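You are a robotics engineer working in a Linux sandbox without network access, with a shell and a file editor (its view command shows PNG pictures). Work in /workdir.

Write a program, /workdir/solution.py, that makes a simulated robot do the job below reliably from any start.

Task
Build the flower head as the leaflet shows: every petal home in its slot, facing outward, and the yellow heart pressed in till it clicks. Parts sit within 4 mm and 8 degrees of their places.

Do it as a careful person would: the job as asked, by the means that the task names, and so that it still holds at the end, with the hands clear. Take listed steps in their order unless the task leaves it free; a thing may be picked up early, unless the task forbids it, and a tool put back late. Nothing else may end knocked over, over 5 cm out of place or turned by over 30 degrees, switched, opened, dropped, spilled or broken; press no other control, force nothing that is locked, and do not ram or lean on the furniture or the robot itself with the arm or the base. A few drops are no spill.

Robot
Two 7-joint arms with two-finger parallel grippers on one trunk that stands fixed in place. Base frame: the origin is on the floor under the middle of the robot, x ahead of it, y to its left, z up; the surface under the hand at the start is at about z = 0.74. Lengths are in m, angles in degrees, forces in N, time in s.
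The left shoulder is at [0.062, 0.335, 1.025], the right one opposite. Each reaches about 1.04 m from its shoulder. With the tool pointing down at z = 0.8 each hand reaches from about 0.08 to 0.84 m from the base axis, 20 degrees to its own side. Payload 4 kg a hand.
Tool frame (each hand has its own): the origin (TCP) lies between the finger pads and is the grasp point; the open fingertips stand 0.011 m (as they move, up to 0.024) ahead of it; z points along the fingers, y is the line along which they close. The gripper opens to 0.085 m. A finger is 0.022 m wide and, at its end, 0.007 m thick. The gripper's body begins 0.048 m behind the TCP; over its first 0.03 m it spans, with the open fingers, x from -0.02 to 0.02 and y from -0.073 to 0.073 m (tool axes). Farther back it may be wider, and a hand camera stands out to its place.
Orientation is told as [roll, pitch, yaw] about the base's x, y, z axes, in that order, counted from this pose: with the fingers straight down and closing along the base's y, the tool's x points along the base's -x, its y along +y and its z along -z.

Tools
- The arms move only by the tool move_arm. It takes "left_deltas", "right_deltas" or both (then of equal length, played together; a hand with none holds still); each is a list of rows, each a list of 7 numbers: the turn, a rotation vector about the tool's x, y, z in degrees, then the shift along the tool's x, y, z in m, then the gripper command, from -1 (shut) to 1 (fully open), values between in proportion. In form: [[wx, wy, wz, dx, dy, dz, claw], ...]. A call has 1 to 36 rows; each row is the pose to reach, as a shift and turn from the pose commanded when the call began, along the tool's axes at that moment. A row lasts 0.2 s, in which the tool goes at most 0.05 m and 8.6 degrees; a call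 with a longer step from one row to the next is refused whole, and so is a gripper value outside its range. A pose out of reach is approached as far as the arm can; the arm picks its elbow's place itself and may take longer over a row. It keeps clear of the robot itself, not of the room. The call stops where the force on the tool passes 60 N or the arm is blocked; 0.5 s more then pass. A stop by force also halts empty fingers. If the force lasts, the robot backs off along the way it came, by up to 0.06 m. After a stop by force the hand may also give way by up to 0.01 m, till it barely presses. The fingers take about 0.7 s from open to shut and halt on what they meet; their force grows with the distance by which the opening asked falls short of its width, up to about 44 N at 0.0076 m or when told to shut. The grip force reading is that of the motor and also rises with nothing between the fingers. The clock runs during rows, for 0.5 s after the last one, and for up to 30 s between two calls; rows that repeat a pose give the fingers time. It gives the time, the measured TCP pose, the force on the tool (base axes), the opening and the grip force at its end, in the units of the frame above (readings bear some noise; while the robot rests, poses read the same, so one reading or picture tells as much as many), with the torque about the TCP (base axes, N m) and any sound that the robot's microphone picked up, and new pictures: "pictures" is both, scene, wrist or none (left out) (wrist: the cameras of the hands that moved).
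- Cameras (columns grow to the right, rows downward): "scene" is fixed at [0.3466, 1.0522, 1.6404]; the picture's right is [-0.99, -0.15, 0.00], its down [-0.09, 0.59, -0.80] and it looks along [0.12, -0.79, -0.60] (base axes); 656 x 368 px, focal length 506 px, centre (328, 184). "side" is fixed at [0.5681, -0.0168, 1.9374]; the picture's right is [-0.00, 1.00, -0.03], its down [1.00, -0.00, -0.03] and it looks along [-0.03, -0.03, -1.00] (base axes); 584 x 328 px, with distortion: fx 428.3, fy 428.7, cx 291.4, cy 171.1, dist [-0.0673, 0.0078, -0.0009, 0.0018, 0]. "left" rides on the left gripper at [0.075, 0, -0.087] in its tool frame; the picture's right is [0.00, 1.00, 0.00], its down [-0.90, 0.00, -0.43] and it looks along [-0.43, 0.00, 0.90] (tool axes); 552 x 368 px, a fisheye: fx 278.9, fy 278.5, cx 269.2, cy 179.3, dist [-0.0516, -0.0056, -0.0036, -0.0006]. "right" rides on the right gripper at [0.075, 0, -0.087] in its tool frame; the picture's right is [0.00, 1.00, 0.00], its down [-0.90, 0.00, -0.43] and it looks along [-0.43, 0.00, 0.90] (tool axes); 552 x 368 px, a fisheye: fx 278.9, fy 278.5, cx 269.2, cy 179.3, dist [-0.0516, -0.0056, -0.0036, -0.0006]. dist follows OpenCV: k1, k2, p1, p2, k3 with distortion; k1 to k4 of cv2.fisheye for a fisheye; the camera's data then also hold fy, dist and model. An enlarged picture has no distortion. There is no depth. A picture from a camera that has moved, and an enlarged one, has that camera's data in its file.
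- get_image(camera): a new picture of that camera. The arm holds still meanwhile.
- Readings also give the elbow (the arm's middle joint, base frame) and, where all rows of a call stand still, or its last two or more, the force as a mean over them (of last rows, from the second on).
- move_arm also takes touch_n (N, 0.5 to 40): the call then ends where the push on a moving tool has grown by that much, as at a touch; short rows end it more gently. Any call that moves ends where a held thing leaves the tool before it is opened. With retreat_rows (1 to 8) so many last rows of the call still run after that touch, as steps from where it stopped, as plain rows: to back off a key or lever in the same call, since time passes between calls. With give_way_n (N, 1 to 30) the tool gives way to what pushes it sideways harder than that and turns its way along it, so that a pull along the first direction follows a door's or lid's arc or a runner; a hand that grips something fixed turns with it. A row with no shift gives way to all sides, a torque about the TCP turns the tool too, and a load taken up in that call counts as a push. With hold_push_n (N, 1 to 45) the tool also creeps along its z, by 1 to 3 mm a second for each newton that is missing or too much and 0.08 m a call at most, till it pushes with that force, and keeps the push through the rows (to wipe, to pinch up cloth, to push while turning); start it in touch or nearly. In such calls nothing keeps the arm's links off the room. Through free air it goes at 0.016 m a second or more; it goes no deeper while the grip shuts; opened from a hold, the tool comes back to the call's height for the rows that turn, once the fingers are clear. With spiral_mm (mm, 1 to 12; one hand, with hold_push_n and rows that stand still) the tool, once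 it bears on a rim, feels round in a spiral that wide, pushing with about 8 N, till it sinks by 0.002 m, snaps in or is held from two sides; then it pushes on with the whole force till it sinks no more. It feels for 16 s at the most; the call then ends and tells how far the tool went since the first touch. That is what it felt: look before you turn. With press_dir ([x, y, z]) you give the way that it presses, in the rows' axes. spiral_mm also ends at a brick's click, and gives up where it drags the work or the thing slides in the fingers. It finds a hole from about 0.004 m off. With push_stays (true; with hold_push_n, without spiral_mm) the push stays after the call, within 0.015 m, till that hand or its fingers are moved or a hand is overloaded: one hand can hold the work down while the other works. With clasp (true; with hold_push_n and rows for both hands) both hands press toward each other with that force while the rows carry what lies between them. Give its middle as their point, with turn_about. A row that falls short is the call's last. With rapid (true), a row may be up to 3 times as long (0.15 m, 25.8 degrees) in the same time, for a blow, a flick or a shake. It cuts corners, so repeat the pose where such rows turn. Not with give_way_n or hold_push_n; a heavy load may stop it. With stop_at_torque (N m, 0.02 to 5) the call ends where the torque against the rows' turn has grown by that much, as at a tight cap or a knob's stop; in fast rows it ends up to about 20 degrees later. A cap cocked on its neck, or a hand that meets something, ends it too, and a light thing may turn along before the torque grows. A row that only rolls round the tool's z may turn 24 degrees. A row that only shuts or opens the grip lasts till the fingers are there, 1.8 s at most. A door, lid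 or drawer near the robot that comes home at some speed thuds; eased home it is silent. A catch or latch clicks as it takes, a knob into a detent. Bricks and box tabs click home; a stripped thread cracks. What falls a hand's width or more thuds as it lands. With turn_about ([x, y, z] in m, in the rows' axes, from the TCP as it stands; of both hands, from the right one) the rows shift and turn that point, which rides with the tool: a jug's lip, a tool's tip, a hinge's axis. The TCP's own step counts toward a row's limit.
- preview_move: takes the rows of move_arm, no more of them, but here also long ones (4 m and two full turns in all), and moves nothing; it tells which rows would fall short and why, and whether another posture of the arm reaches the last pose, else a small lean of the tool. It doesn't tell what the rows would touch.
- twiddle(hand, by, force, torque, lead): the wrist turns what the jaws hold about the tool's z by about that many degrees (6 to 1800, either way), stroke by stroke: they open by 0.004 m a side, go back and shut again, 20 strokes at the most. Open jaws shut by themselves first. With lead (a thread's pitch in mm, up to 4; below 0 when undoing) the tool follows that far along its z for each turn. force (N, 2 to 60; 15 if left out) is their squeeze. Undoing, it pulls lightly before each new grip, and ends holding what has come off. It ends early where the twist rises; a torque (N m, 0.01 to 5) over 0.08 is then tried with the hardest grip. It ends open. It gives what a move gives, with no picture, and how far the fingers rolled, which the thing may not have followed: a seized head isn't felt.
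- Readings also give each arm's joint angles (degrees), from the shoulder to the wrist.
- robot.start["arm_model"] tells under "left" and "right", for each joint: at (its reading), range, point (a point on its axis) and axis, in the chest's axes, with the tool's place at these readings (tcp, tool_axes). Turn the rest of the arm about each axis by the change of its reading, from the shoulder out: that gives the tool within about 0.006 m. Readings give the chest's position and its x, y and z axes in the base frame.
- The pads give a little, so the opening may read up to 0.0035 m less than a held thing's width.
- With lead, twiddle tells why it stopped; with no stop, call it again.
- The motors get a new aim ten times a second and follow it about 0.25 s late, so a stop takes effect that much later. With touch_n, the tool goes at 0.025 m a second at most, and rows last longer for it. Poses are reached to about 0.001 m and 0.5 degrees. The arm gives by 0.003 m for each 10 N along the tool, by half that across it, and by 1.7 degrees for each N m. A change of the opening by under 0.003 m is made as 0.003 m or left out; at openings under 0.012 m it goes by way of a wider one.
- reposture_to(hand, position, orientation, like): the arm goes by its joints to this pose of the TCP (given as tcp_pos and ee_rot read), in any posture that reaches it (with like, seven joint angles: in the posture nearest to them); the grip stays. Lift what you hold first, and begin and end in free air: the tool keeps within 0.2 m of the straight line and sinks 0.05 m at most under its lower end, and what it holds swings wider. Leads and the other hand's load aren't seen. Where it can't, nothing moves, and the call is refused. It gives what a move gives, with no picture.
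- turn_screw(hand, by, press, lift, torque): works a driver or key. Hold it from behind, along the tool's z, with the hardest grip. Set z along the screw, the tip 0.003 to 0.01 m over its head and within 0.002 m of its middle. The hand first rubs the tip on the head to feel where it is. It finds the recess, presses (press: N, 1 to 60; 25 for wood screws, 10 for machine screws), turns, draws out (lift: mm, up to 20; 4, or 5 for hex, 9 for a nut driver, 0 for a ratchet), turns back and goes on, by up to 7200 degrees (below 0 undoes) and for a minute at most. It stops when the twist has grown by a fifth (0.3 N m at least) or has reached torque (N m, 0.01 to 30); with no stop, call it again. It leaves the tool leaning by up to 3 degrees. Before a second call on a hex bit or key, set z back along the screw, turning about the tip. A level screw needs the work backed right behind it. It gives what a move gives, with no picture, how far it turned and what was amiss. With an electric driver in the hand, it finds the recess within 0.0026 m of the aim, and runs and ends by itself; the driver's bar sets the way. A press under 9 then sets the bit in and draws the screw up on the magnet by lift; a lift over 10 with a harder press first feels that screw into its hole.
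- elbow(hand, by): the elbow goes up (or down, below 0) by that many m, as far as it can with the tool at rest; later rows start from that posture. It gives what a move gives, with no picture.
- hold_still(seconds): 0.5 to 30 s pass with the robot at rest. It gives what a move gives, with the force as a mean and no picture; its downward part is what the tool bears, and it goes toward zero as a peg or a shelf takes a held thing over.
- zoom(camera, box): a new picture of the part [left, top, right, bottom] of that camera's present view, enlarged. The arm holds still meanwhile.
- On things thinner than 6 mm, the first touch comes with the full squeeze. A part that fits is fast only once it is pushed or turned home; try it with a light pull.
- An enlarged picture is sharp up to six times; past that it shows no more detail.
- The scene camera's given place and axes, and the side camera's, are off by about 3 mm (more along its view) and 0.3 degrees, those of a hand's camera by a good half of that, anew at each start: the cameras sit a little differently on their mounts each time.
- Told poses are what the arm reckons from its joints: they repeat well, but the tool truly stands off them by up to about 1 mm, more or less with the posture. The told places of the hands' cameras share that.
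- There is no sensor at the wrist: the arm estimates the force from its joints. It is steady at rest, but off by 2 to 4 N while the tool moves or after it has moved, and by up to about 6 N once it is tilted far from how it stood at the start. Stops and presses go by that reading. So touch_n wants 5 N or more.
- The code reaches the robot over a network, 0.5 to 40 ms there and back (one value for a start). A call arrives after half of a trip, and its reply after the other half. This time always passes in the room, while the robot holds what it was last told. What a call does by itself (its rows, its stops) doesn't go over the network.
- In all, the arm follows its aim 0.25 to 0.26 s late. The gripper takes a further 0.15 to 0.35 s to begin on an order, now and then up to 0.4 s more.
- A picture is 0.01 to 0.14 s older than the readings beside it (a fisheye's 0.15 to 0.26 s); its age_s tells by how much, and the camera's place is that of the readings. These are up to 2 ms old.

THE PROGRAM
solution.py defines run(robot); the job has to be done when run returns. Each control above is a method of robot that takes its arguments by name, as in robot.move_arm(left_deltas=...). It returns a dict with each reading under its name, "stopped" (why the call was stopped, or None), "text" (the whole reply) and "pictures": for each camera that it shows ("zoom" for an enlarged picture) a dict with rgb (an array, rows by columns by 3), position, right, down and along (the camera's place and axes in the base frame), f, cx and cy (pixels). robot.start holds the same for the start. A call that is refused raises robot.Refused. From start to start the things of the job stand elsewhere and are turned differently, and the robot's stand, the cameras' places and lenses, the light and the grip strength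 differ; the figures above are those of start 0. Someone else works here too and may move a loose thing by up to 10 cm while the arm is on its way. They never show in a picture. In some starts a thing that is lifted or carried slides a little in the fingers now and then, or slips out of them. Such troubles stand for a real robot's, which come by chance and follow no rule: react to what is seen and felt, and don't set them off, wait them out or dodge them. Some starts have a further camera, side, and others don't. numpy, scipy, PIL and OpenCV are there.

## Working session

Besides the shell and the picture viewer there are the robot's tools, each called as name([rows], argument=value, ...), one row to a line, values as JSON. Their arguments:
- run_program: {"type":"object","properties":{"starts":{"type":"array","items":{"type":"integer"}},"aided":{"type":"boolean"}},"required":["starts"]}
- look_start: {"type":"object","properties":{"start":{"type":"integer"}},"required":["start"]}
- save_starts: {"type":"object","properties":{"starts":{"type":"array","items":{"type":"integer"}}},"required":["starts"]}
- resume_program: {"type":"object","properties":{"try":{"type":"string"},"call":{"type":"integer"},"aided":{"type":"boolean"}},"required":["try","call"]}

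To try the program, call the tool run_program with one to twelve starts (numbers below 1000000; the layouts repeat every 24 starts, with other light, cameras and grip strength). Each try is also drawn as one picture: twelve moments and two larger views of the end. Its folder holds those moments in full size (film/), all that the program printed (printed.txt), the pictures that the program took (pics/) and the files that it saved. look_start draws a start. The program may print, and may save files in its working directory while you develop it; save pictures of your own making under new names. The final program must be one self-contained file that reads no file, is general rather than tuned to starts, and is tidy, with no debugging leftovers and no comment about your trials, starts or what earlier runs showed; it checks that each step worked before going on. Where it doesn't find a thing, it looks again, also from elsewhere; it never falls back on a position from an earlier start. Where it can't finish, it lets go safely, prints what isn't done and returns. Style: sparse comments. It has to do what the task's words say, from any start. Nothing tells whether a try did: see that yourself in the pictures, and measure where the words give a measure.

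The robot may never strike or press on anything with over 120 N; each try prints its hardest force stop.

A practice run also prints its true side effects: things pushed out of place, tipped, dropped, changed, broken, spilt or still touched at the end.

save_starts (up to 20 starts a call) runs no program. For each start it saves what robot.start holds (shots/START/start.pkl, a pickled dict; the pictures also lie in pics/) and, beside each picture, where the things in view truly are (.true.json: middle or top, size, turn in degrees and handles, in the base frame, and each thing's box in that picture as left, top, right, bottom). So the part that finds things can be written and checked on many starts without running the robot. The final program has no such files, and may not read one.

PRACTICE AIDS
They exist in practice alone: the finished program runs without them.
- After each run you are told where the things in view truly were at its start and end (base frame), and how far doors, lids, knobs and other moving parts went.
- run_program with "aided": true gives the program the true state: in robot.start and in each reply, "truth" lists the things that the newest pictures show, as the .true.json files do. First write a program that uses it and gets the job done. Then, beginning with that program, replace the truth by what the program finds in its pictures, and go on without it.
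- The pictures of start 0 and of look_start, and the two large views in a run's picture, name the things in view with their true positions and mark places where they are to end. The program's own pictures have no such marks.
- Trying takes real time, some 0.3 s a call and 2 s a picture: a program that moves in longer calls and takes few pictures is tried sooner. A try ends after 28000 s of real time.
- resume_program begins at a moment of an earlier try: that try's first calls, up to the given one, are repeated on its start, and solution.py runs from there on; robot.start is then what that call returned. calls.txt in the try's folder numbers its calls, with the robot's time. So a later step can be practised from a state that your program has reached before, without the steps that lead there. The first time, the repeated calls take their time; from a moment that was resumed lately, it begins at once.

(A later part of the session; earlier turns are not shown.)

```bash
cd /workdir && cat src/c_world.py src/d_arms.py
```

```text
# ---------------------------------------------------------------- finding things

BOARD_HALF = np.array([0.1825, 0.4425])
STAND_HEIGHT = 0.0165
STANDS = np.array([  # on the board, from its middle (mm): petals' stands, then the heart's
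    *product((-112, 1, 114), (324, 418)), (114, 230), *product((26, 126), (-179, -268, -357)),
    *product((-61,), (-191, -271, -351)), (-136, -231), (-136, -311), (-100, 204)]) * MM
STAND_KINDS = np.repeat((LARGE, MEDIUM, SMALL, HEART), [ring[0] for ring in RINGS]).tolist()
LEAFLET_HALF_WIDTH, LEAFLET_LENGTH, LEAFLET_LEAN = 0.21, 0.308, 30
LEAFLET_DRAWINGS = (("green", 152, 210, 32), ("petal", 50, 205, 36), ("petal", -50, 205, 38),
                    ("petal", -151, 205, 38), ("petal", 151, 68, 35), ("petal", 26, 85, 48),
                    ("petal", -126, 72, 47))
AREA_X, AREA_Y = (0.17, 1.0), (-0.7, 0.7)


def agreement(views, images, points, least=1):
    """The mean of the images at these points, over the views that see them."""
    total, count = np.zeros((2, *points.shape[:-1]), np.float32)
    for view, image in zip(views, images):
        pixels = view.project(points)
        seen = sample(view.clear, pixels)
        total += seen * sample(image, pixels)
        count += seen
    return total / np.maximum(count, least)


def climb(score, start, steps, rounds=4):
    """Grid search round the best so far, with ever finer steps."""
    best = np.array(start, float)
    pattern = grid(*[np.arange(-2, 3)] * len(best)).reshape(-1, len(best))
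    for n in range(rounds):
        options = best + pattern * steps / 2 ** n
        scores = score(options)
        best = options[scores.argmax()]
    return best, scores.max()


def placed(options, points):
    """The points, for each option of x, y and bearing in degrees."""
    angle = np.radians(options[:, 2:])
    x, y, z = points.T
    return np.stack([options[:, :1] + x * np.cos(angle) - y * np.sin(angle),
                     options[:, 1:2] + x * np.sin(angle) + y * np.cos(angle), z + 0 * angle], -1)


def probe_score(views, probes, options):
    return sum(weight * agreement(views, [v.masks[colour] for v in views],
                                  placed(options, points)).mean(1)
               for colour, points, weight in probes)


def find_board(views):
    plane = grid(np.arange(*AREA_X, 0.005), np.arange(*AREA_Y, 0.005), [BOARD_Z])[:, :, 0]
    wood = agreement(views, [v.masks["wood"] - 0.5 * v.masks["grey"] for v in views], plane)
    share = uniform_filter(wood, tuple((BOARD_HALF / 0.0025).astype(int)), mode="constant")
    if share.max() < 0.3:
        return None
    probes = []
    for margin, weight in ((-6, 1), (-2, 1), (2, -1), (6, -1)):
        corners = rectangle(*(BOARD_HALF + margin * MM), BOARD_Z)
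        probes.append(("wood", np.linspace(corners, np.roll(corners, 1, 0), 30).reshape(-1, 3),
                       weight))
    start = [*plane.reshape(-1, 3)[share.argmax(), :2], 0]
    (x, y, bearing), _ = climb(lambda o: probe_score(views, probes, o), start, (0.005, 0.005, 2))
    return shift(x, y, BOARD_Z) @ turn("z", bearing)


def find_leaflet(views, board):
    """The frame of the sheet behind the board: y along its lower edge, z up its face."""
    sheet = shift(z=TABLE_Z) @ turn("y", LEAFLET_LEAN)
    probes, blank = [], []
    for colour, y, z, radius in LEAFLET_DRAWINGS:
        ring = [(circle(r, 0, 8)[:, ::-1] + [0, y, z]) * MM for r in (radius - 9, radius + 16)]
        probes.append((colour, apply(sheet, ring[0]), 1 / 7))
        blank.append(apply(sheet, ring[1]))
    probes.append(("grey", np.concatenate(blank), 1))
    options = grid(board[0, 3] + np.arange(0.17, 0.35, 0.015),
                   board[1, 3] + np.arange(-0.24, 0.25, 0.02), np.arange(-24, 25, 6)).reshape(-1, 3)
    starts = options[np.argsort(-probe_score(views, probes, options))[:3]]
    (x, y, bearing), score = max((climb(lambda o: probe_score(views, probes, o), start,
                                        (0.008, 0.008, 3), 3) for start in starts),
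                                 key=lambda found: found[1])
    return shift(x, y) @ turn("z", bearing) @ sheet if score > 1.1 else None


def resting(kind, attitude):
    """The part in that attitude with its lowest point at height 0 and its middle at x = y = 0."""
    shape = SHAPES[kind]
    x, y, _ = apply(attitude, shape.middle)
    return shift(-x, -y, -apply(attitude, shape.cloud)[:, 2].min()) @ attitude


def attitudes(kind, unusual):
    lying = LYING_PITCH[kind]
    if kind == HEART:
        return [turn("y", pitch) for pitch in ((30, 55, 105, 135, 180) if unusual else (0, lying))]
    if not unusual:
        return [turn("y", pitch) for pitch in (2.5, lying - 15, lying, lying + 20)]
    return [turn("XY", roll, pitch) for roll in (-70, -35, 0, 35, 70)
            for pitch in range(0, 360, 30 if abs(roll) < 50 else 60)]


def best_views(views, point):
    """The views that see the point, near and steep ones first."""
    return sorted((view for view in views if view.sees(point)),
                  key=lambda view: norm(view.eye - point) / unit(view.eye - point)[2] ** 2)[:7]


def paleness(thing, views):
    ratios = []
    for view in views:
        area = cv2.erode(view.draw(thing), np.ones((3, 3))) & view.clear & view.masks["petal"]
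        red, green, blue = view.picture["rgb"][area > 0].T.astype(float)
        ratios.append((green + blue) / (2 * red + 1))
    ratios = np.concatenate(ratios)
    return np.median(ratios) if len(ratios) else 0.0


class World:
    """What is known of the table: fixed things, the hub, seated parts and loose parts."""

    def __init__(self):
        self.board = self.leaflet = self.hub = None
        self.seated, self.loose = {}, []
        room = grid(np.arange(0.2, 1, 0.02), np.arange(-0.8, 0.8, 0.02), np.arange(0.86, 1.01, 0.02))
        self.clutter = room[room[..., 2] < 0.87 + (room[..., 0] - 0.62).clip(0)]

    @property
    def things(self):
        return [self.hub, *self.seated.values(), *self.loose] if self.hub else []

    def others(self, thing):
        return [other for other in self.things if other is not thing]

    def seat_pose(self, kind, index):
        return self.hub.pose @ seat(kind, index)

    def free_seats(self, kind):
        return [index for index in range(RINGS[kind][0]) if (kind, index) not in self.seated]

    def on_board(self, points, margin=0.0):
        local = apply(inv(self.board), points)
        return (np.abs(local[..., :2]) < BOARD_HALF + margin).all(-1)

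    def floor(self, points):
        return np.where(self.on_board(points, 2 * MM), BOARD_Z, TABLE_Z)

    def stand_places(self):
        return apply(self.board, np.c_[STANDS, np.full(len(STANDS), STAND_HEIGHT)])

    def fixed_cloud(self):
        if self.board is None:
            return self.clutter
        stand = skin(np.array([rectangle(half, half * 0.66, z)[[0, 1, 2, 3, 0]] for half, z in (
            (0.016, 0), (0.016, STAND_HEIGHT), (0, STAND_HEIGHT))]), 3 * MM)
        ring = skin(np.array([circle(radius, z) for radius, z in (
            (0.0145, 0), (0.0145, STAND_HEIGHT), (0, STAND_HEIGHT))]), 3 * MM)
        pieces = [(ring if n == len(STANDS) else stand) + [x, y, 0]
                  for n, (x, y) in enumerate(STANDS, 1)]
        corners = rectangle(*BOARD_HALF, 0)
        pieces.append(np.linspace(corners, np.roll(corners, 1, 0), 200).reshape(-1, 3))
        pieces = [apply(self.board, np.concatenate(pieces)), self.clutter]
        if self.leaflet is not None:
            half = LEAFLET_HALF_WIDTH + 0.012
            face = grid([-0.008], np.arange(-half, half + MM, 0.012),
                        np.linspace(0.01, LEAFLET_LENGTH + 0.012, 28)).reshape(-1, 3)
            face = apply(self.leaflet, face)
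            sides = [face[rows] * [1, 1, share] + UP * TABLE_Z * (1 - share)
                     for rows in (slice(28), slice(-28, None)) for share in np.arange(0, 1, 0.06)]
            pieces += [face, *sides]
        return np.concatenate(pieces)

    def hide_leaflet(self, views):
        if self.leaflet is None:
            return
        face = grid([0], np.linspace(-1, 1, 9) * (LEAFLET_HALF_WIDTH - 0.01),
                    np.linspace(0.015, LEAFLET_LENGTH, 7))[0]
        for view in views:
            mask, points = np.zeros(view.size, np.uint8), apply(self.leaflet, face)
            ahead = (points - view.eye) @ view.camera[:3, 2] > 0.02
            pixels = view.project(points)
            for i, j in product(range(8), range(6)):
                if ahead[i:i + 2, j:j + 2].all():
                    fill(mask, pixels[i:i + 2, j:j + 2].reshape(4, 2))
            view.clear &= 1 - mask

    def place_hub(self, pose):
        for thing in self.seated.values():
            thing.pose = pose @ inv(self.hub.pose) @ thing.pose
        self.hub.pose = pose

    def fit_hub(self, views, others=(), reaches=(4, 3, 2, 1, 1), mount=None):
        """Refines the hub's pose; False, with nothing changed, where it isn't there."""
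        hub = Thing(HUB, self.hub.pose)
        match = fit(hub, views, [*self.seated.values(), *others], (5, 5, 0.3, 0.1, 0.1, 2),
                    reaches, mount=mount)
        if match.support < 0.5:
            return False
        self.place_hub(hub.pose)
        return True

    def find_hub(self, views):
        top = RINGS[SMALL][2] + BOARD_Z
        plane = grid(np.arange(*AREA_X, 0.003), np.arange(*AREA_Y, 0.003), [top])[:, :, 0]
        green = agreement(views, [v.masks["green"] for v in views], plane, min(2, len(views)))
        green = cv2.GaussianBlur(green, (0, 0), 4 if self.seated else 12)
        probes = []
        for kind in (LARGE, MEDIUM, SMALL, HEART):
            free = [seat(kind, index) for index in self.free_seats(kind)]
            if free:
                rims = [apply(pose, circle(9.5 * MM, BOARD_Z, 4) @ turn("z", 45)[:3, :3])
                        for pose in free]
                slots = [apply(pose, [[0, y * MM, BOARD_Z] for y in (-4, 0, 4)]) for pose in free]
                probes += [("green", np.concatenate(slots), -1), ("green", np.concatenate(rims), 1),
                           ("petal", np.concatenate(slots), -1)]
        for (kind, index), thing in self.seated.items():
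            probes += [(colour, apply(seat(kind, index), points[::3]) + UP * BOARD_Z, weight / 3)
                       for colour, points, weight in thing.shape.probes]
        probes = [(colour, np.concatenate([p for c, p, w in probes if (c, w) == (colour, weight)]),
                   weight * sum((c, w) == (colour, weight) for c, _, w in probes))
                  for colour, weight in dict.fromkeys((c, w) for c, _, w in probes)]
        found = []
        for _ in range(3):
            seed = plane.reshape(-1, 3)[green.argmax()]
            green[norm(plane - seed, axis=2) < 0.03] = 0
            near = [view for view in views if view.sees(seed)]
            near = sorted(near, key=lambda view: -unit(view.eye - seed)[2])[:3]
            if not near:
                break
            steps = np.arange(-0.012, 0.0121, 0.004)
            options = grid(seed[0] + steps, seed[1] + steps, np.arange(0, 360, 4)).reshape(-1, 3)
            for start in options[np.argsort(-probe_score(near, probes, options))[:3]]:
                found.append(climb(lambda o: probe_score(near, probes, o), start,
                                   (0.002, 0.002, 2), 2))
        before = self.hub
        for (x, y, bearing), _ in sorted(found, key=lambda entry: -entry[1])[:3]:
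            self.hub = self.hub or Thing(HUB, np.eye(4))
            was = self.hub.pose
            self.place_hub(shift(x, y, BOARD_Z) @ turn("z", bearing))
            if self.fit_hub([view for view in views if view.sees(self.hub.middle)]):
                return True
            self.place_hub(was)
        self.hub = before
        return False

    def evidence(self, views, colour, known):
        """1 where the colour shows unexplained, 0.5 where a known thing may hide it."""
        images = []
        for view in views:
            hidden = grow(view.cover([t for t in known if t.kind != HUB]), 1)
            shown = view.masks[colour].astype(np.float32)
            shown[(view.draw(self.hub) > 0) & (shown == 0)] = 0.3
            images.append(np.where(hidden, np.float32(0.5), shown))
        return images

    def guesses(self, views, seed, kinds, known, unusual):
        """The likeliest poses of a part whose middle lies near the seed."""
        step = np.array([3, 3, 4]) * MM
        base = float(self.floor(seed))
        levels = [base] if seed[2] < BOARD_Z + 0.075 else np.arange(-0.045, 0, 0.012) + seed[2]
        low = np.r_[seed[:2] - 36 * step[:2], levels[0] - 2 * step[2]]
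        space = low + grid(np.arange(73), np.arange(73), np.arange(40)) * step
        strides = np.array([73 * 40, 40, 1])
        colours = {colour for kind in kinds for colour, _, _ in SHAPES[kind].probes}
        fields = {colour: agreement(views, self.evidence(views, colour, known), space).ravel()
                  for colour in colours}
        nudges = grid(np.arange(-6, 7, 2), np.arange(-6, 7, 2), [0]).reshape(-1, 3)
        bearings = np.c_[np.tile(seed[:2], (24, 1)), np.arange(24) * 15]
        found = []
        for kind, level in product(kinds, levels):
            for attitude in attitudes(kind, unusual):
                pose = shift(z=level) @ resting(kind, attitude)
                scores = 0
                for colour, points, weight in SHAPES[kind].probes:
                    cells = np.rint((placed(bearings, apply(pose, points)) - low) / step) @ strides
                    cells = cells.astype(int)[:, None] + (nudges @ strides)[:, None]
                    scores = scores + weight * fields[colour].take(cells, mode="clip").mean(2)
                best = scores.max(1)
                peaks = np.flatnonzero((best >= np.roll(best, 1)) & (best >= np.roll(best, -1)))
                for n in peaks[np.argsort(-best[peaks])[:2]]:
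                    x, y = seed[:2] + (nudges[scores[n].argmax()] * step)[:2]
                    found.append((best[n], Thing(kind, shift(x, y) @ turn("z", 15 * n) @ pose)))
        return [thing for _, thing in sorted(found, key=lambda entry: -entry[0])]

    def in_stand(self, thing):
        gap = norm(self.stand_places() - thing.pose[:3, 3], axis=1).min()
        return thing.pose[2, 2] > 0.95 and gap < 0.012

    def fit_part(self, thing, views, others, reaches, leeway=(10, 10, 6, 15, 15, 15)):
        """Refines a part's pose and tells how well the pictures bear it out, from 0 to 1."""
        thing.sunk = thing.sunk or self.in_stand(thing)
        match = fit(thing, views, others, leeway, reaches)
        if thing.kind == HEART:
            x, y, z = thing.pose[:3, 2]
            thing.pose = shift(*thing.pose[:3, 3]) @ turn(
                "ZY", *np.degrees([np.arctan2(y, x), np.arccos(np.clip(z, -1, 1))]))
        if match.count < 20 or min(thing.pose[2, 3], thing.middle[2] + 0.01) < TABLE_Z - 3 * MM:
            return 0.0
        return match.support * filled(thing, views, others) ** 2

    def identify(self, views, seed, kinds, known):
        views = best_views(views, seed)[:4]
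        near = [t for t in known if norm(t.middle - seed) < 0.25]
        best, best_score = None, 0.45
        for unusual in (False, True) if views else ():
            for thing in self.guesses(views, seed, kinds, near, unusual)[:8]:
                score = self.fit_part(thing, views, near, (9, 7, 5, 3, 2, 2))
                if score > best_score and thing.kind != HEART:
                    pale = paleness(thing, views)
                    score *= 1 - 0.4 * ((pale > 0.45) != (thing.kind == SMALL))
                if score > best_score:
                    best, best_score = thing, score
                if best_score > 0.85:
                    return best
            if best_score > 0.7:
                break
        return best

    def find_parts(self, views):
        """Lists the loose parts anew, and keeps what else is coloured as clutter."""
        self.loose = []
        for kind, place in zip(STAND_KINDS, self.stand_places()):
            pose = moved(self.board @ turn("ZY", -90, 2.5), place - self.board[:3, 3])
            thing = Thing(kind, pose, True)
            near = best_views(views, thing.middle)
            if near and filled(thing, near, self.things) > 0.6 and self.fit_part(
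                    thing, near, self.things, (5, 3, 2, 2), (4, 4, 2, 3, 3, 3)) > 0.6:
                self.loose.append(thing)
        step = 0.005
        space = grid(np.arange(*AREA_X, step), np.arange(*AREA_Y, step),
                     np.arange(0.757, 0.93, 0.014))
        from_hub = norm(space[..., :2] - self.hub.pose[:2, 3], axis=-1)
        usable = (space[..., 2] < 0.835) | (from_hub < 0.15)
        pixels = [view.project(space[usable]) for view in views]
        seen = np.array([sample(view.clear, at) for view, at in zip(views, pixels)])
        for colour, kinds in (("yellow", [HEART]), ("petal", [LARGE, MEDIUM, SMALL])):
            tried = np.zeros(space.shape[:2], bool)
            for _ in range(40):
                images = self.evidence(views, colour, self.things)
                values = np.array([sample(image, at) for image, at in zip(images, pixels)]) * seen
                fresh = (values == 1).sum(0)
                field = np.zeros(usable.shape, np.float32)
                field[usable] = fresh * (fresh >= 2) * (values.sum(0) >= 0.62 * seen.sum(0)) * (
                    ((values == 0) & seen).sum(0) <= 0.2 * seen.sum(0))
                depth = distance_transform_edt(field.max(2) > 0) * ~tried
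                if depth.max() * step < 0.011:
                    break
                depth += cv2.GaussianBlur(depth, (0, 0), 2)
                i, j = np.unravel_index(np.argmax(depth * ~tried), depth.shape)
                column = field[max(i - 3, 0):i + 4, max(j - 3, 0):j + 4].sum((0, 1))
                seed = space[i, j, column.argmax()]
                tried |= norm(space[:, :, 0, :2] - seed[:2], axis=2) < 0.02
                thing = self.identify(views, seed, kinds, self.things)
                if thing:
                    self.loose.append(thing)
        for thing in list(self.loose):
            near = best_views(views, thing.middle)
            if self.fit_part(thing, near, self.others(thing), (3, 2, 2)) < 0.4:
                self.loose.remove(thing)
        self.settle_board()
        self.find_clutter(views)

    def settle_board(self):
        """Standing petals show more exactly than the board's edges where the stands are."""
        feet = np.array([t.pose[:3, 3] for t in self.loose if t.sunk and t.kind != HEART])
        if len(feet) < 4:
            return
        for _ in range(2):
            stands = self.stand_places()
            misses = feet - stands[norm(feet[:, None] - stands, axis=2).argmin(1)]
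            arms = np.cross(UP, feet - misses - self.board[:3, 3])
            rows = np.c_[np.tile(np.eye(2), (len(feet), 1)), arms[:, :2].ravel()]
            x, y, angle = np.linalg.solve(rows.T @ rows + 0.01 * np.eye(3),
                                          rows.T @ misses[:, :2].ravel())
            self.board = moved(self.board, (x, y, 0), angle * UP)

    def find_clutter(self, views):
        space = grid(np.arange(AREA_X[0], 1.1, 0.01), np.arange(-0.85, 0.75, 0.01),
                     np.arange(0.775, 1.04, 0.012))
        images = [grow(view.masks["petal"] | view.masks["green"], 2)
                  & (1 - grow(view.cover(self.things), 5)) for view in views]
        solid = agreement(views, images, space, 3) > 0.85
        solid = np.maximum.accumulate(solid[..., ::-1], 2)[..., ::-1]
        self.clutter = space[solid]


# ---------------------------------------------------------------- arms

UPPER_ARM, FOREARM, HAND = 0.4208, 0.3143, 0.3095
JOINT_LOW = np.array([-175, -126, -175, 2, -175, -117, -175.0])
JOINT_HIGH = np.array([175, 126, 175, 145, 175, 117, 175.0])
DOWN = turn("y", 180)
CAMERA = shift(0.075, 0, -0.087) @ turn("YZ", -25.42, 90)
OPEN, FINGERTIP = 0.085, 0.0235
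HAND_BALLS = np.array([[0, 0, -0.015, 0.05], [0, 0, -0.07, 0.075], [0.08, 0, -0.1, 0.03],
                       [0.012, 0, -0.15, 0.07], [0, 0, -0.21, 0.05], [0, 0, -0.26, 0.05]])
POSTS = np.array([[x, y, z, 0.05] for x, y, top in ((0.06, 0.33, 1), (0.06, -0.33, 1), (-0.03, 0, 2))
                  for z in np.arange(0.72, top, 0.05)])


def zyz(axes):
    return np.degrees(np.c_[np.arctan2(axes[:, 1, 2], axes[:, 0, 2]),
                            np.arccos(np.clip(axes[:, 2, 2], -1, 1)),
                            np.arctan2(axes[:, 2, 1], -axes[:, 2, 0])])


def ball_gap(a, b):
    return (norm(a[:, None, :3] - b[:, :3], axis=2) - a[:, 3:] - b[:, 3]).min()


class Arm:
    """Kinematics and present state of one arm."""

    def __init__(self, name, start):
        self.name, self.side = name, 1 if name == "left" else -1
        self.shoulder = np.array([0.06, 0.33 * self.side, 1.025])
        self.signs = np.array([-self.side, 1, self.side, 1, self.side, 1, self.side])
        self.lens, self.mount = start["pictures"][name], np.eye(4)
        self.read(start)
        self.aim, self.opening = self.tool, OPEN
        self.held = self.grip = None

    def read(self, reply):
        position, angles, self.width, force, joints = (reply[f"{self.name}_{key}"] for key in (
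            "tcp_pos", "ee_rot", "grip_width", "ft_force", "joint angles"))
        self.tool = shift(*position) @ turn("xyz", *angles) @ DOWN
        self.force, self.joints = np.array(force), np.array(joints)

    def forward(self, joints):
        """The tool's pose, and balls (x, y, z, radius) round the links and the hand."""
        angles = joints * self.signs
        upper = turn("ZYZ", *angles[:3])
        fore = upper @ turn("y", angles[3])
        tool = fore @ turn("ZYZ", *angles[4:6], angles[6] + 180)
        elbow = self.shoulder + UPPER_ARM * upper[:3, 2]
        wrist = elbow + FOREARM * fore[:3, 2]
        tool[:3, 3] = wrist + HAND * tool[:3, 2]
        links = np.r_[np.linspace(self.shoulder, elbow, 8)[3:-1], np.linspace(elbow, wrist, 7)]
        return tool, np.r_[np.c_[links, np.full(len(links), 0.058)],
                           np.c_[apply(tool, HAND_BALLS[:, :3]), HAND_BALLS[:, 3]]]

    def postures(self, tool):
        """Joint angles all round the elbow's circle, each with a cost; None out of reach."""
        wrist = tool[:3, 3] - HAND * tool[:3, 2]
        span = norm(wrist - self.shoulder)
        if not 0.26 < span < UPPER_ARM + FOREARM - 0.012:
            return None
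        axis = (wrist - self.shoulder) / span
        along = (span ** 2 + UPPER_ARM ** 2 - FOREARM ** 2) / (2 * span)
        up = unit(UP - axis * axis[2])
        swivel = np.radians(np.arange(-70, 71, 7))[:, None]
        upper = along * axis + np.sqrt(UPPER_ARM ** 2 - along ** 2) * (
            np.cos(swivel) * up + np.sin(swivel) * np.cross(up, axis))
        upper, fore = upper / UPPER_ARM, (span * axis - upper) / FOREARM
        hinge = unit(np.cross(upper, fore))
        first = zyz(np.stack([np.cross(hinge, upper), hinge, upper], 2))
        last = zyz(np.stack([np.cross(hinge, fore), hinge, fore], 1) @ tool[:3, :3] * [-1, -1, 1])
        bend = np.degrees(np.arccos((upper * fore).sum(1)))
        joints = np.concatenate([np.c_[shoulder, bend, last]
                                 for shoulder in (first, first * [1, -1, 1] + [180, 0, 180])])
        joints = (joints * self.signs + 180) % 360 - 180
        margin = np.minimum(joints - JOINT_LOW, JOINT_HIGH - joints)
        cost = ((np.maximum(0, 22 - margin) ** 2).sum(1) / 150 + np.tile(swivel[:, 0], 2) ** 2 / 2
                + np.maximum(0, 18 - np.abs(joints[:, [1, 5]])).sum(1) / 12
                + (np.abs(joints[:, [0, 2, 4]] / 130) ** 4).sum(1) + 0.3 * (joints[:, 1] < 0)
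                + np.maximum(0, span - 0.7) * 40)
        return joints, np.where(margin.min(1) < 6, np.inf, cost)

    def nearest(self, tool, joints):
        """The posture for that pose that lies nearest to those joint angles."""
        options = self.postures(tool)
        if options is None or options[1].min() == np.inf:
            return None
        return options[0][np.argmin(options[1] + np.abs(options[0] - joints).max(1) / 10)]

    def body(self, joints):
        """Balls round the arm and what it holds."""
        tool, balls = self.forward(joints)
        if self.held is None:
            return balls
        return np.r_[balls, [[*apply(tool @ inv(self.grip.settled), self.held.shape.middle), 0.055]]]

    def reach(self, *tools):
        """Cost and joint angles of the posture at the first pose that serves all the poses."""
        options = [self.postures(tool) for tool in tools]
        if any(option is None for option in options):
            return np.inf, None
        joints = options[0][0]
        costs = np.max([np.where(np.abs(q - joints).max(1) < 60, c, np.inf) for q, c in options], 0)
        best = np.argmin(costs + np.abs(joints - self.joints)[:, :6].max(1) / 300)
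        if any(ball_gap(self.forward(q[best])[1], POSTS) < 0.03 for q, _ in options):
            return np.inf, None
        return costs[best], joints[best]


def gaps(tool, opening, cloud, offsets=np.zeros((1, 3)), enough=0.008):
    """The room between gripper and points, for each shift of the tool along its own axes."""
    centres, halves, axes = gripper_boxes(opening)
    low, high = offsets.min(0), offsets.max(0)
    local = (cloud - tool[:3, 3]) @ tool[:3, :3]
    local = local[((local > low - [0.06, 0.095, 0.36] - enough)
                   & (local < high + [0.105, 0.095, 0.025] + enough)).all(1)]
    room = np.full(len(offsets), enough)
    for centre, half, frame in zip(centres, halves, axes) if len(local) else ():
        points, shifts = (local - centre) @ frame, offsets @ frame
        points = points[((points > shifts.min(0) - half - enough)
                         & (points < shifts.max(0) + half + enough)).all(1)]
        if len(points):
            outside = np.maximum.reduce([np.abs(points[:, k] - shifts[:, k:k + 1]) - half[k]
                                         for k in range(3)])
            room = np.minimum(room, outside.min(1))
    return room


def swept_gaps(tool, opening, cloud, offsets, way):
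    """The least room along a way of further shifts."""
    return np.min([gaps(tool, opening, cloud, offsets + step) for step in way], 0)


def floor_gaps(world, tool, opening, offsets):
    corners = box_points(opening, 2).reshape(-1, 3)
    points = apply(tool, corners + offsets[:, None])
    return (points[..., 2] - world.floor(points)).min(1)


def tightness(room, least=1 * MM):
    return np.where(room < least, np.inf, (np.maximum(0, least + 3.5 * MM - room) / (2.5 * MM)) ** 2)


def tilt(tool):
    return np.degrees(np.arccos(np.clip(-tool[2, 2], -1, 1)))


def raised(tool, height):
    return moved(tool, height * UP)


def backed(tool, distance):
    return tool @ shift(z=-distance)


def facing(target, bearing, elevation, distance, off_axis, spin=0):
    """The tool pose whose camera sees the target from there, off_axis degrees toward its fingers."""
    line = shift(*target) @ turn("ZYZ", bearing, 90 - elevation, spin) @ shift(z=distance)
    return line @ turn("y", -off_axis) @ DOWN @ turn("z", 180) @ shift(*-CAMERA[:3, 3])
```

```bash
cd /workdir && cat src/e_plans.py src/f_rig.py
```

```text
# ---------------------------------------------------------------- planning

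HOVER, LOOK_BACK, CARRY_Z = 0.08, 0.055, 0.885
EASY_COST, GOOD_COST = 4, 7
APPROACH = [np.array([0, 0, -back]) for back in (0, 0.008, 0.018, 0.03, 0.045)]
HOLDS = {  # middle, turn about the part's z, width, half sizes of the face, depth of the grip, cost
    "block": ((0, 0, 10), 0, 12.8, (2, 9), 0, 0), "head": ((0, 0, 32), 0, 42, (0, 10), 6, 0),
    "tang": ((0, 0, -6), 90, 5.5, (4, 8), 0, 3), "rims": ((21, 0, 55), 0, 60, (3, 3), 8, 2)}
WIDTH_SLACK = {"block": 3, "head": 4, "tang": 2.5, "rims": 9}
SKEWS = (((0, 0),), ((4, 0), (-4, 0), (8, 0), (-8, 0)),  # roll and twist of the tool, in tiers
         ((15, 0), (-15, 0), (28, 0), (-28, 0), (0, 20), (0, -20)))
RELEASES = ((0, 0), (-15, 0), (-30, 0), (20, 0), (-45, 0), (40, 0), (60, 0),  # pitch and roll
            (15, 45), (15, -45), (25, 80), (25, -80))


@dataclass(eq=False)
class Grip:
    """A direction from which to take a part, with the shifts of the tool that suit it."""
    hold: str
    lean: float
    skew: float
    taken: np.ndarray  # the tool in the part's frame before the fingers shut
    settled: np.ndarray  # and once they have squared the part up
    offsets: np.ndarray
    costs: np.ndarray

    @property
    def width(self):
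        return HOLDS[self.hold][2] * MM

    @property
    def release(self):
        return round(self.width + (0.0055 if self.hold == "block" else 0.007), 4)

    def fixed(self, settled):
        return replace(self, settled=settled, offsets=np.zeros((1, 3)), costs=np.zeros(1))


def grip_frame(hold, lean, spin, flip, roll, twist):
    middle, quarter, _, _, depth, _ = HOLDS[hold]
    return (turn("z", spin + quarter) @ shift(*np.multiply(middle, MM)) @ turn("y", -lean) @ DOWN
            @ turn("XZ", roll, twist + flip) @ shift(z=depth * MM - FINGERTIP))


@cache
def make_grip(kind, hold, lean, spin, flip, roll, twist):
    middle, quarter, width, (half_x, half_z), _, cost = HOLDS[hold]
    taken = grip_frame(hold, lean, spin, flip, roll, twist)
    settled = grip_frame(hold, lean, spin, flip, 0, 0)
    offsets = grid(np.arange(-9, 9.1, 1.5), [0], np.arange(-3, 7.6, 1.5)).reshape(-1, 3) * MM
    face = grid(np.linspace(-half_x, half_x, 3), [0], np.linspace(-half_z, half_z, 10))
    face = apply(turn("z", quarter), (face.reshape(-1, 3) + middle) * MM)
    cloud = SHAPES[kind].cloud if kind == HEART else np.r_[SHAPES[kind].cloud, SHAPES[kind].neck]
    x, y = cloud[:, 0] / MM, np.abs(cloud[:, 1]) / MM
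    blade = cloud[{"block": (x > 3.2) & (y > 5.5), "head": y < 0, "tang": x > 3.2,
                   "rims": y < 27}[hold]]
    local = apply(inv(settled), face) - offsets[:, None]
    inside = np.minimum(0.011 - np.abs(local[..., 0]), FINGERTIP - local[..., 2])
    cover = np.clip(inside / (2.5 * MM), 0, 1).mean(1)
    room = np.minimum(gaps(settled, width * MM, blade, offsets),
                      swept_gaps(taken, (width + 12) * MM, blade, offsets, APPROACH))
    skew = abs(roll) + abs(twist)
    costs = (cost + skew / 6 + 0.5 * tightness(room, 0) + 6 * np.maximum(0, 0.62 - cover)
             + np.abs(offsets[:, 0]) * 20 * (1 + 5 * (hold in ("head", "rims"))))
    good = np.isfinite(costs) & (cover > (0.8 if hold == "rims" else 0.28))
    return Grip(hold, lean, skew, taken, settled, offsets[good], costs[good])


@dataclass
class Taking:
    arm: Arm
    part: Thing
    grip: Grip
    opening: float
    costs: np.ndarray  # for each of the grip's offsets
    way_in: list  # shifts along the base's axes, from the hover down to the place to look from
    way_out: list
    direct: bool = True

    @property
    def cost(self):
        return self.costs.min()

    @property
    def offset(self):
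        return shift(*self.grip.offsets[self.costs.argmin()])

    @property
    def tool(self):
        return self.part.pose @ self.grip.taken @ self.offset


def cheapest(*takings):
    return min((t for t in takings if t and t.cost < np.inf), key=lambda t: t.cost, default=None)


class Planner:
    """Chooses hand, grip and destination in a given world."""

    def __init__(self, world, arms, failures=(), bold=False):
        self.world, self.arms, self.failures, self.bold = world, arms, failures, bold
        self.fixed = world.fixed_cloud()
        self.flower = np.concatenate([t.cloud for t in (world.hub, *world.seated.values())])
        self.spots = {}

    def cloud(self, without):
        loose = [] if self.bold else [t.cloud for t in self.world.loose if t is not without]
        return np.concatenate([self.fixed, self.flower, *loose])

    def later(self, part):
        """The planner for the time when only one seat is left for that part."""
        world = copy(self.world)
        world.loose = [t for t in world.loose if t.kind > part.kind]
        world.seated = {(kind, index): Thing(kind, world.seat_pose(kind, index), True)
                        for kind in range(part.kind + 1) for index in range(RINGS[kind][0])}
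        del world.seated[part.kind, (self.world.free_seats(part.kind) or [0])[0]]
        return Planner(world, self.arms)

    def grips(self, part, direct, skews):
        erect = part.kind == HEART and abs(part.pose[2, 2]) > 0.9
        holds = ["head" if part.kind == HEART else "block"]
        if not (direct or part.sunk or part.kind == HEART):
            holds += ["tang"] + ["rims"] * (part.kind == SMALL)
        leans = range(-10, 51, 10) if direct else range(-180, 180, 15)
        spins = range(0, 360, 30) if erect else [0]
        flips = [0] if direct or erect else [0, 180]
        for *key, skew in product(holds, leans, spins, flips, skews):
            if tilt(part.pose @ grip_frame(*key, *skew)) < 66:
                grip = make_grip(part.kind, *key, *skew)
                if len(grip.offsets):
                    yield grip

    def takings(self, part, grips):
        cloud = self.cloud(part)
        cloud = cloud[norm(cloud - part.middle, axis=1) < 0.55]
        neighbours = [t.cloud for t in self.world.loose
                      if t is not part and norm(t.middle - part.middle) < 0.2]
        trees = cKDTree(self.flower), cKDTree(np.concatenate([np.zeros((1, 3)), *neighbours]))
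        body = (part.cloud[part.shape.cloud[:, 2] > 0] if part.sunk else part.cloud)[::2]
        for grip in grips:
            tool = part.pose @ grip.taken
            back, free = -tool[:3, 2], UP * (0.022 if part.sunk else 0.008)
            for detour in (0, 0.06, 0.12):
                corner = back * max(LOOK_BACK, detour)
                way_in = [corner + UP * max(0, CARRY_Z - tool[2, 3] - corner[2]), corner,
                          back * LOOK_BACK]
                corner = free + back * detour
                way_out = [free, corner, corner + UP * max(0.02, CARRY_Z - tool[2, 3] - corner[2])]
                costs = {arm: arm.reach(moved(tool, way_in[0]), tool, moved(tool, way_out[2]))[0]
                         for arm in self.arms}
                if min(costs.values()) == np.inf:
                    break
                inward, outward = (np.linspace(way[:-1], way[1:], 6).reshape(-1, 3)
                                   for way in (np.array(way_in), np.array(way_out)))
                if (gaps(tool, 0.06, cloud, inward @ tool[:3, :3]).min() < 0.006
                        or gaps(tool, grip.width, cloud, outward @ tool[:3, :3]).min() < 0.002):
                    continue
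                caught, covered = (tree.query(body + outward[:, None], distance_upper_bound=0.002)
                                   [0].min() < np.inf for tree in trees)
                if not caught:
                    opening, fit_costs = self.opening(grip, tool, cloud)
                    for arm, cost in costs.items():
                        cost += 2.5 * covered + self.setbacks(arm, part, grip)
                        if np.isfinite(cost + fit_costs.min()):
                            yield Taking(arm, part, grip, opening, fit_costs + cost, way_in, way_out)
                    break

    def setbacks(self, arm, part, grip):
        return sum(1 + (failed.arm is arm) + (failed.grip is grip)
                   for failed in self.failures if failed.grip.hold == grip.hold
                   and norm(failed.part.middle - part.middle) < 0.03)

    def opening(self, grip, tool, cloud):
        """The opening with which to come in, and the cost for each of the grip's offsets."""
        shut = np.minimum(floor_gaps(self.world, tool, grip.width, grip.offsets),
                          gaps(tool, grip.width, cloud, grip.offsets))
        choices = []
        for spare, cost in [(0.024, 0)] if grip.skew > 10 else ((0.016, 0), (0.008, 0.7)):
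            width = grip.width + spare
            room = np.minimum.reduce([shut, swept_gaps(tool, width, cloud, grip.offsets, APPROACH),
                                      floor_gaps(self.world, tool, width, grip.offsets)])
            choices.append((width, tightness(room) + grip.costs + cost + (tilt(tool) / 55) ** 2))
        return min(choices, key=lambda choice: choice[1].min())

    def placing_costs(self, arm, grip, pose, cloud, least=1 * MM):
        """The cost of lowering the part to that pose, letting go and backing off."""
        tool = pose @ grip.settled
        cost, _ = arm.reach(raised(tool, HOVER), tool, raised(backed(tool, 0.03), 0.05))
        if cost == np.inf or tilt(tool) > 66:
            return np.full(len(grip.offsets), np.inf)
        rises = np.outer((0.012, 0.03, 0.055, HOVER), tool[2, :3])
        room = np.minimum.reduce([
            swept_gaps(tool, grip.width, cloud, grip.offsets, rises),
            swept_gaps(tool, grip.release, cloud, grip.offsets, APPROACH[:4]),
            floor_gaps(self.world, tool, grip.release, grip.offsets)])
        return cost + tightness(room, least) + (tilt(tool) / 35) ** 2

    def best_seat(self, arm, part, grip, costs, least=1 * MM):
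        """Costs over the offsets, and the index and spin, of the seat that suits the grip best."""
        cloud, best = self.cloud(part), (np.full(len(costs), np.inf), None, None)
        cloud = cloud[(norm(cloud - self.world.hub.middle, axis=1) < 0.5) & (cloud[:, 2] > 0.8)]
        spins = range(0, 360, 24) if part.kind == HEART else [0]
        options = []
        for index, spin in product(self.world.free_seats(part.kind), spins):
            pose = self.world.seat_pose(part.kind, index) @ turn("z", spin)
            options.append((arm.reach(pose @ grip.settled)[0], index, spin, pose))
        for cost, index, spin, pose in sorted(options, key=lambda option: option[0])[:4]:
            if cost < np.inf:
                total = costs + self.placing_costs(arm, grip, pose, cloud, least)
                if total.min() < best[0].min():
                    best = total, index, spin
        return best

    def direct_plan(self, part, tiers=3):
        def bound(taking):
            return taking.cost + (taking.grip.lean / 35) ** 2

        best = None
        for skews in SKEWS[:min(tiers, 3 - part.sunk)]:
            for taking in sorted(self.takings(part, self.grips(part, True, skews)), key=bound):
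                if best and bound(taking) > best.cost - 0.2:
                    break
                taking.costs = self.best_seat(taking.arm, part, taking.grip, taking.costs)[0]
                best = cheapest(best, taking)
            if best and best.cost < EASY_COST:
                break
        return best

    def free_spots(self, part):
        """Places on the board where the part can lie, best those from which it can be seated."""
        if part in self.spots:
            return self.spots[part]
        world, shape = self.world, part.shape
        rest = shift(z=BOARD_Z) @ resting(part.kind, turn("y", LYING_PITCH[part.kind]))
        body = thin(apply(rest, shape.cloud) * [1, 1, 0], 0.008)
        handle = apply(rest, [[0, 0, 0.03 if part.kind == HEART else 0.008]]) * [1, 1, 0]
        others = [t.cloud for t in world.loose if t is not part]
        flat = cKDTree(thin(np.concatenate([self.fixed, *others]) * [1, 1, 0], 3 * MM))
        places = apply(world.board, grid(*(np.arange(0.03 - half, half - 0.02, 0.015)
                                           for half in BOARD_HALF), [0]).reshape(-1, 3))[:, :2]
        places = places[norm(places - world.hub.pose[:2, 3], axis=1) > 0.165]
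        options = np.c_[np.repeat(places, 12, 0), np.tile(np.arange(12) * 30, len(places))]
        room = flat.query(placed(options, handle))[0][:, 0] - 0.014
        options, room = options[room > 0.006], room[room > 0.006]
        room = np.minimum(room, flat.query(placed(options, body))[0].min(1))
        wrists = placed(options, np.array([[0.16, 0, 0]]))[:, 0]
        spans = np.min([norm((wrists - arm.shoulder)[:, :2], axis=1) for arm in self.arms], 0)
        from_hub = norm(placed(options, handle)[:, 0, :2] - world.hub.pose[:2, 3], axis=1)
        merit = (np.minimum(room, 0.016) * 120 - np.abs(spans - 0.42) * 5
                 - np.maximum(0, 0.2 - from_hub) * 30 + 3 * np.minimum(0, room - 0.003) / MM)
        later, found = self.later(part), []
        for _ in range(30):
            if sum(cost < 10 for cost, _ in found) >= 7 or not len(merit) or merit.max() < -8:
                break
            x, y, bearing = options[merit.argmax()]
            pose = shift(x, y) @ turn("z", bearing) @ rest
            plan = later.direct_plan(Thing(part.kind, pose), 1)
            found.append(((plan.cost if plan else 12) - merit.max() + 2, pose))
            merit[(norm(options[:, :2] - [x, y], axis=1) < 0.06)
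                  & (np.cos(np.radians(options[:, 2] - bearing)) > 0.6)] = -np.inf
        self.spots[part] = sorted(found, key=lambda spot: spot[0])[:12]
        return self.spots[part]

    def best_spot(self, arm, part, grip, costs):
        """Costs over the offsets, the pose to let go in and the pose in which it will lie."""
        cloud, best = self.cloud(part), (np.full(len(costs), np.inf), None, None)
        for (pitch, roll), (spot_cost, rest) in product(RELEASES, self.free_spots(part)):
            extra = spot_cost + abs(pitch) / 15 + abs(roll) / 20
            if costs.min() + extra >= best[0].min() or LYING_PITCH[part.kind] + pitch < 10:
                continue
            pivot = shift(*(part.shape.middle if pitch > 0 else (0, 0, -0.015)))
            pose = rest @ pivot @ turn("YZ", pitch, roll) @ inv(pivot)
            drop = BOARD_Z + MM - apply(pose, part.shape.cloud)[:, 2].min()
            floor = floor_gaps(self.world, pose @ grip.settled, grip.release, grip.offsets)
            pose = raised(pose, np.clip(4 * MM - floor[costs.argmin()], drop, drop + 0.015))
            total = costs + extra + self.placing_costs(arm, grip, pose, cloud)
            if total.min() < best[0].min():
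                best = total, pose, rest
        return best

    def staging_plan(self, part):
        best = None
        for skews in SKEWS[:3 - part.sunk]:
            takings = sorted(self.takings(part, self.grips(part, False, skews)),
                             key=lambda taking: taking.cost)
            for n, taking in enumerate(takings[:60]):
                if best and (n > 3 and best.cost < 10 or taking.cost > best.cost - 2):
                    break
                taking.costs = self.best_spot(taking.arm, part, taking.grip, taking.costs)[0]
                taking.direct = False
                best = cheapest(best, taking)
            if best and best.cost < 2 * GOOD_COST:
                break
        return best

    def clearing_plan(self):
        """Moves a later part away from where the flower's spread would shut it in."""
        for part in self.world.loose:
            reach = norm(part.cloud[:, :2] - self.world.hub.pose[:2, 3], axis=1).min()
            if part.kind > LARGE and not part.cleared and reach < 0.19:
                plan = self.later(part).direct_plan(part, 2)
                part.cleared = bool(plan) and plan.cost < GOOD_COST
                if not part.cleared and (plan := self.staging_plan(part)):
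                    return plan
        return None

    def next_plan(self, kind):
        if kind == LARGE and (plan := self.clearing_plan()):
            return plan
        parts = sorted((t for t in self.world.loose if t.kind == kind), key=lambda t: t.sunk)
        best = None
        for part in parts:
            best = cheapest(best, self.direct_plan(part))
            if best and best.cost < EASY_COST:
                break
        if best and best.cost < GOOD_COST:
            return best
        return cheapest(best, *map(self.staging_plan, parts))


# ---------------------------------------------------------------- moving and looking

TRAVEL_LEVELS = (0.93, 1.0, 1.06, 1.12)


class Setback(Exception):
    """A step didn't go as planned, so the table has to be looked at anew."""


def upright(x, y, z, lean=0, bearing=0):
    """A tool pose with the camera on the far side and the fingers leaning forward."""
    return shift(x, y, z) @ turn("ZYZ", bearing, -lean, 180) @ DOWN


def at_least(tool, level):
    return raised(tool, max(0, level - tool[2, 3]))


class Rig:
    """The robot's moves and pictures, with the state of its arms kept up to date."""

    def __init__(self, robot):
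        self.robot, self.world = robot, World()
        self.arms = [Arm(name, robot.start) for name in ("left", "right")]
        self.reply = robot.start

    def partner(self, arm):
        return self.arms[arm is self.arms[0]]

    def read(self, arm, reply, aim):
        self.reply = reply
        for each in self.arms:
            each.read(reply)
        arm.aim = arm.tool if reply["stopped"] else aim
        if arm.held and arm.opening == 0 and arm.width < 4 * MM:
            arm.held = None
            raise Setback("a part slipped out of the fingers")
        return reply["stopped"]

    def move(self, arm, *goals, step=0.04, rest=0, **options):
        """Goes straight from goal to goal; tells why it was stopped, if it was."""
        poses = []
        for start, goal in zip((arm.aim, *goals), goals):
            delta = difference(start, goal)
            count = int(max(norm(delta[:3]) / step, np.degrees(norm(delta[3:])) / 7) + 1)
            poses += [moved(start, *np.split(delta * (n + 1) / count, 2)) for n in range(count)]
        poses += poses[-1:] * rest
        for first in range(0, len(poses), 24):
            chunk = poses[first:first + 24]
            deltas = [difference(np.eye(4), inv(arm.aim) @ pose) for pose in chunk]
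            rows = [[*np.degrees(d[3:]).tolist(), *d[:3].tolist(), 2 * arm.opening / OPEN - 1]
                    for d in deltas]
            reply = self.robot.move_arm(**{f"{arm.name}_deltas": rows}, **options)
            if self.read(arm, reply, chunk[-1]):
                return reply["stopped"]
        return None

    def glide(self, arm, *goals, **options):
        """A move through free air, which has to arrive."""
        stopped = self.move(arm, *goals, **options)
        distance, angle = apart(arm.tool, goals[-1])
        if stopped or distance > 6 * MM or angle > 4:
            raise Setback(f"the {arm.name} hand didn't arrive: {stopped or 'out of reach'}")

    def fingers(self, arm, opening):
        arm.opening = float(opening)
        self.move(arm, arm.aim)

    def trim(self, arm, goal):
        """A short move that also takes out what the arm has fallen short of its aim."""
        arm.aim = arm.tool
        self.glide(arm, goal, step=0.01)

    def view(self, arm, picture):
        partner = self.partner(arm)
        links = partner.forward(partner.joints)[1][:-len(HAND_BALLS), :3]
        return View(picture, arm.mount, [(a.tool, round(a.width, 3)) for a in self.arms], links)

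    def look(self, arm, points=None):
        """A picture from that hand's camera, enlarged round the points if any are given."""
        if points is None:
            picture = self.robot.get_image(camera=arm.name)["pictures"][arm.name]
        else:
            axes = dict(zip(("right", "down", "along", "position"), (arm.tool @ CAMERA)[:3].T))
            lens = View({**arm.lens, **axes}, arm.mount)
            pixels, limits = lens.project(points), np.array(lens.size[::-1])
            size = np.clip(np.ptp(pixels, axis=0).max() + 24, 92, limits.min())
            corner = np.clip((pixels.min(0) + pixels.max(0) - size) / 2, 0, limits - size)
            box = np.r_[corner, corner + size].tolist()
            picture = self.robot.zoom(camera=arm.name, box=box)["pictures"]["zoom"]
        return self.view(arm, picture)

    def obstacles(self):
        clouds = [self.world.fixed_cloud(), *(thing.cloud for thing in self.world.things)]
        return cKDTree(thin(np.concatenate(clouds), 0.008))

    def routes(self, arm, goal, then):
        """Lists of poses with postures: straight up, across by the joints, to above the goal."""
        for detour, level in product((False, True), TRAVEL_LEVELS):
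            up, over = at_least(arm.aim, level), at_least(goal, level)
            if arm.postures(up) is None:
                up = arm.aim
            if arm.reach(over, goal, *then)[1] is None:
                over = goal
            first = arm.joints if up is arm.aim else arm.nearest(up, arm.joints)
            route = [(up, first), (over, arm.reach(over, goal, *then)[1])]
            for n, (pose, joints) in enumerate(route[:] if detour else (), 1):
                home = moved(pose, np.array([0.4, 0.27 * arm.side, level + 0.03]) - pose[:3, 3])
                route.insert(n, (home, None if joints is None else arm.nearest(home, joints)))
            if all(joints is not None for _, joints in route):
                yield route

    def travel(self, arm, goal, *then, patient=True, opening=None):
        """Brings the tool to the goal in a posture that also suits the poses after it."""
        partner, obstacles = self.partner(arm), self.obstacles()
        for attempt in range(1 + patient):
            if attempt:
                self.park(partner)
            avoid = partner.body(partner.joints)
            for route in self.routes(arm, goal, then):
                postures = np.array([joints for _, joints in route])
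                way = [arm.body(q) for a, b in zip(postures, postures[1:])
                       for q in np.linspace(a, b, int(np.abs(b - a).max() / 4) + 2)]
                work = [arm.body(arm.nearest(pose, postures[-1])) for pose in (goal, *then)]
                way, work = np.concatenate(way + work * (not then)), np.concatenate(work)
                if ball_gap(np.r_[way, work], avoid) < 0.025:
                    if patient and not attempt:
                        break
                elif ((obstacles.query(way[:, :3])[0] - way[:, 3]).min() > 0.012
                      and self.follow(arm, route)):
                    if opening and not arm.held and opening != arm.opening:
                        self.fingers(arm, opening)
                    return self.glide(arm, goal, rest=1)
        raise Setback(f"no way for the {arm.name} hand")

    def follow(self, arm, route):
        if route[0][0] is not arm.aim and apart(route[0][0], arm.aim)[0] > 5 * MM:
            self.glide(arm, route[0][0])
        for pose, joints in route[1:]:
            angles = Rotation.from_matrix((pose @ DOWN)[:3, :3]).as_euler("xyz", degrees=True)
            try:
                reply = self.robot.reposture_to(hand=arm.name, position=pose[:3, 3].tolist(),
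                                                orientation=angles.tolist(), like=joints.tolist())
            except self.robot.Refused:
                return False
            if self.read(arm, reply, pose):
                raise Setback(f"the {arm.name} hand was stopped: {reply['stopped']}")
        return True

    def park(self, arm):
        place = upright(0.25, 0.56 * arm.side, 1.08, 0, 40 * arm.side)
        if apart(arm.aim, place)[0] > 0.01:
            self.travel(arm, place, patient=False)
```

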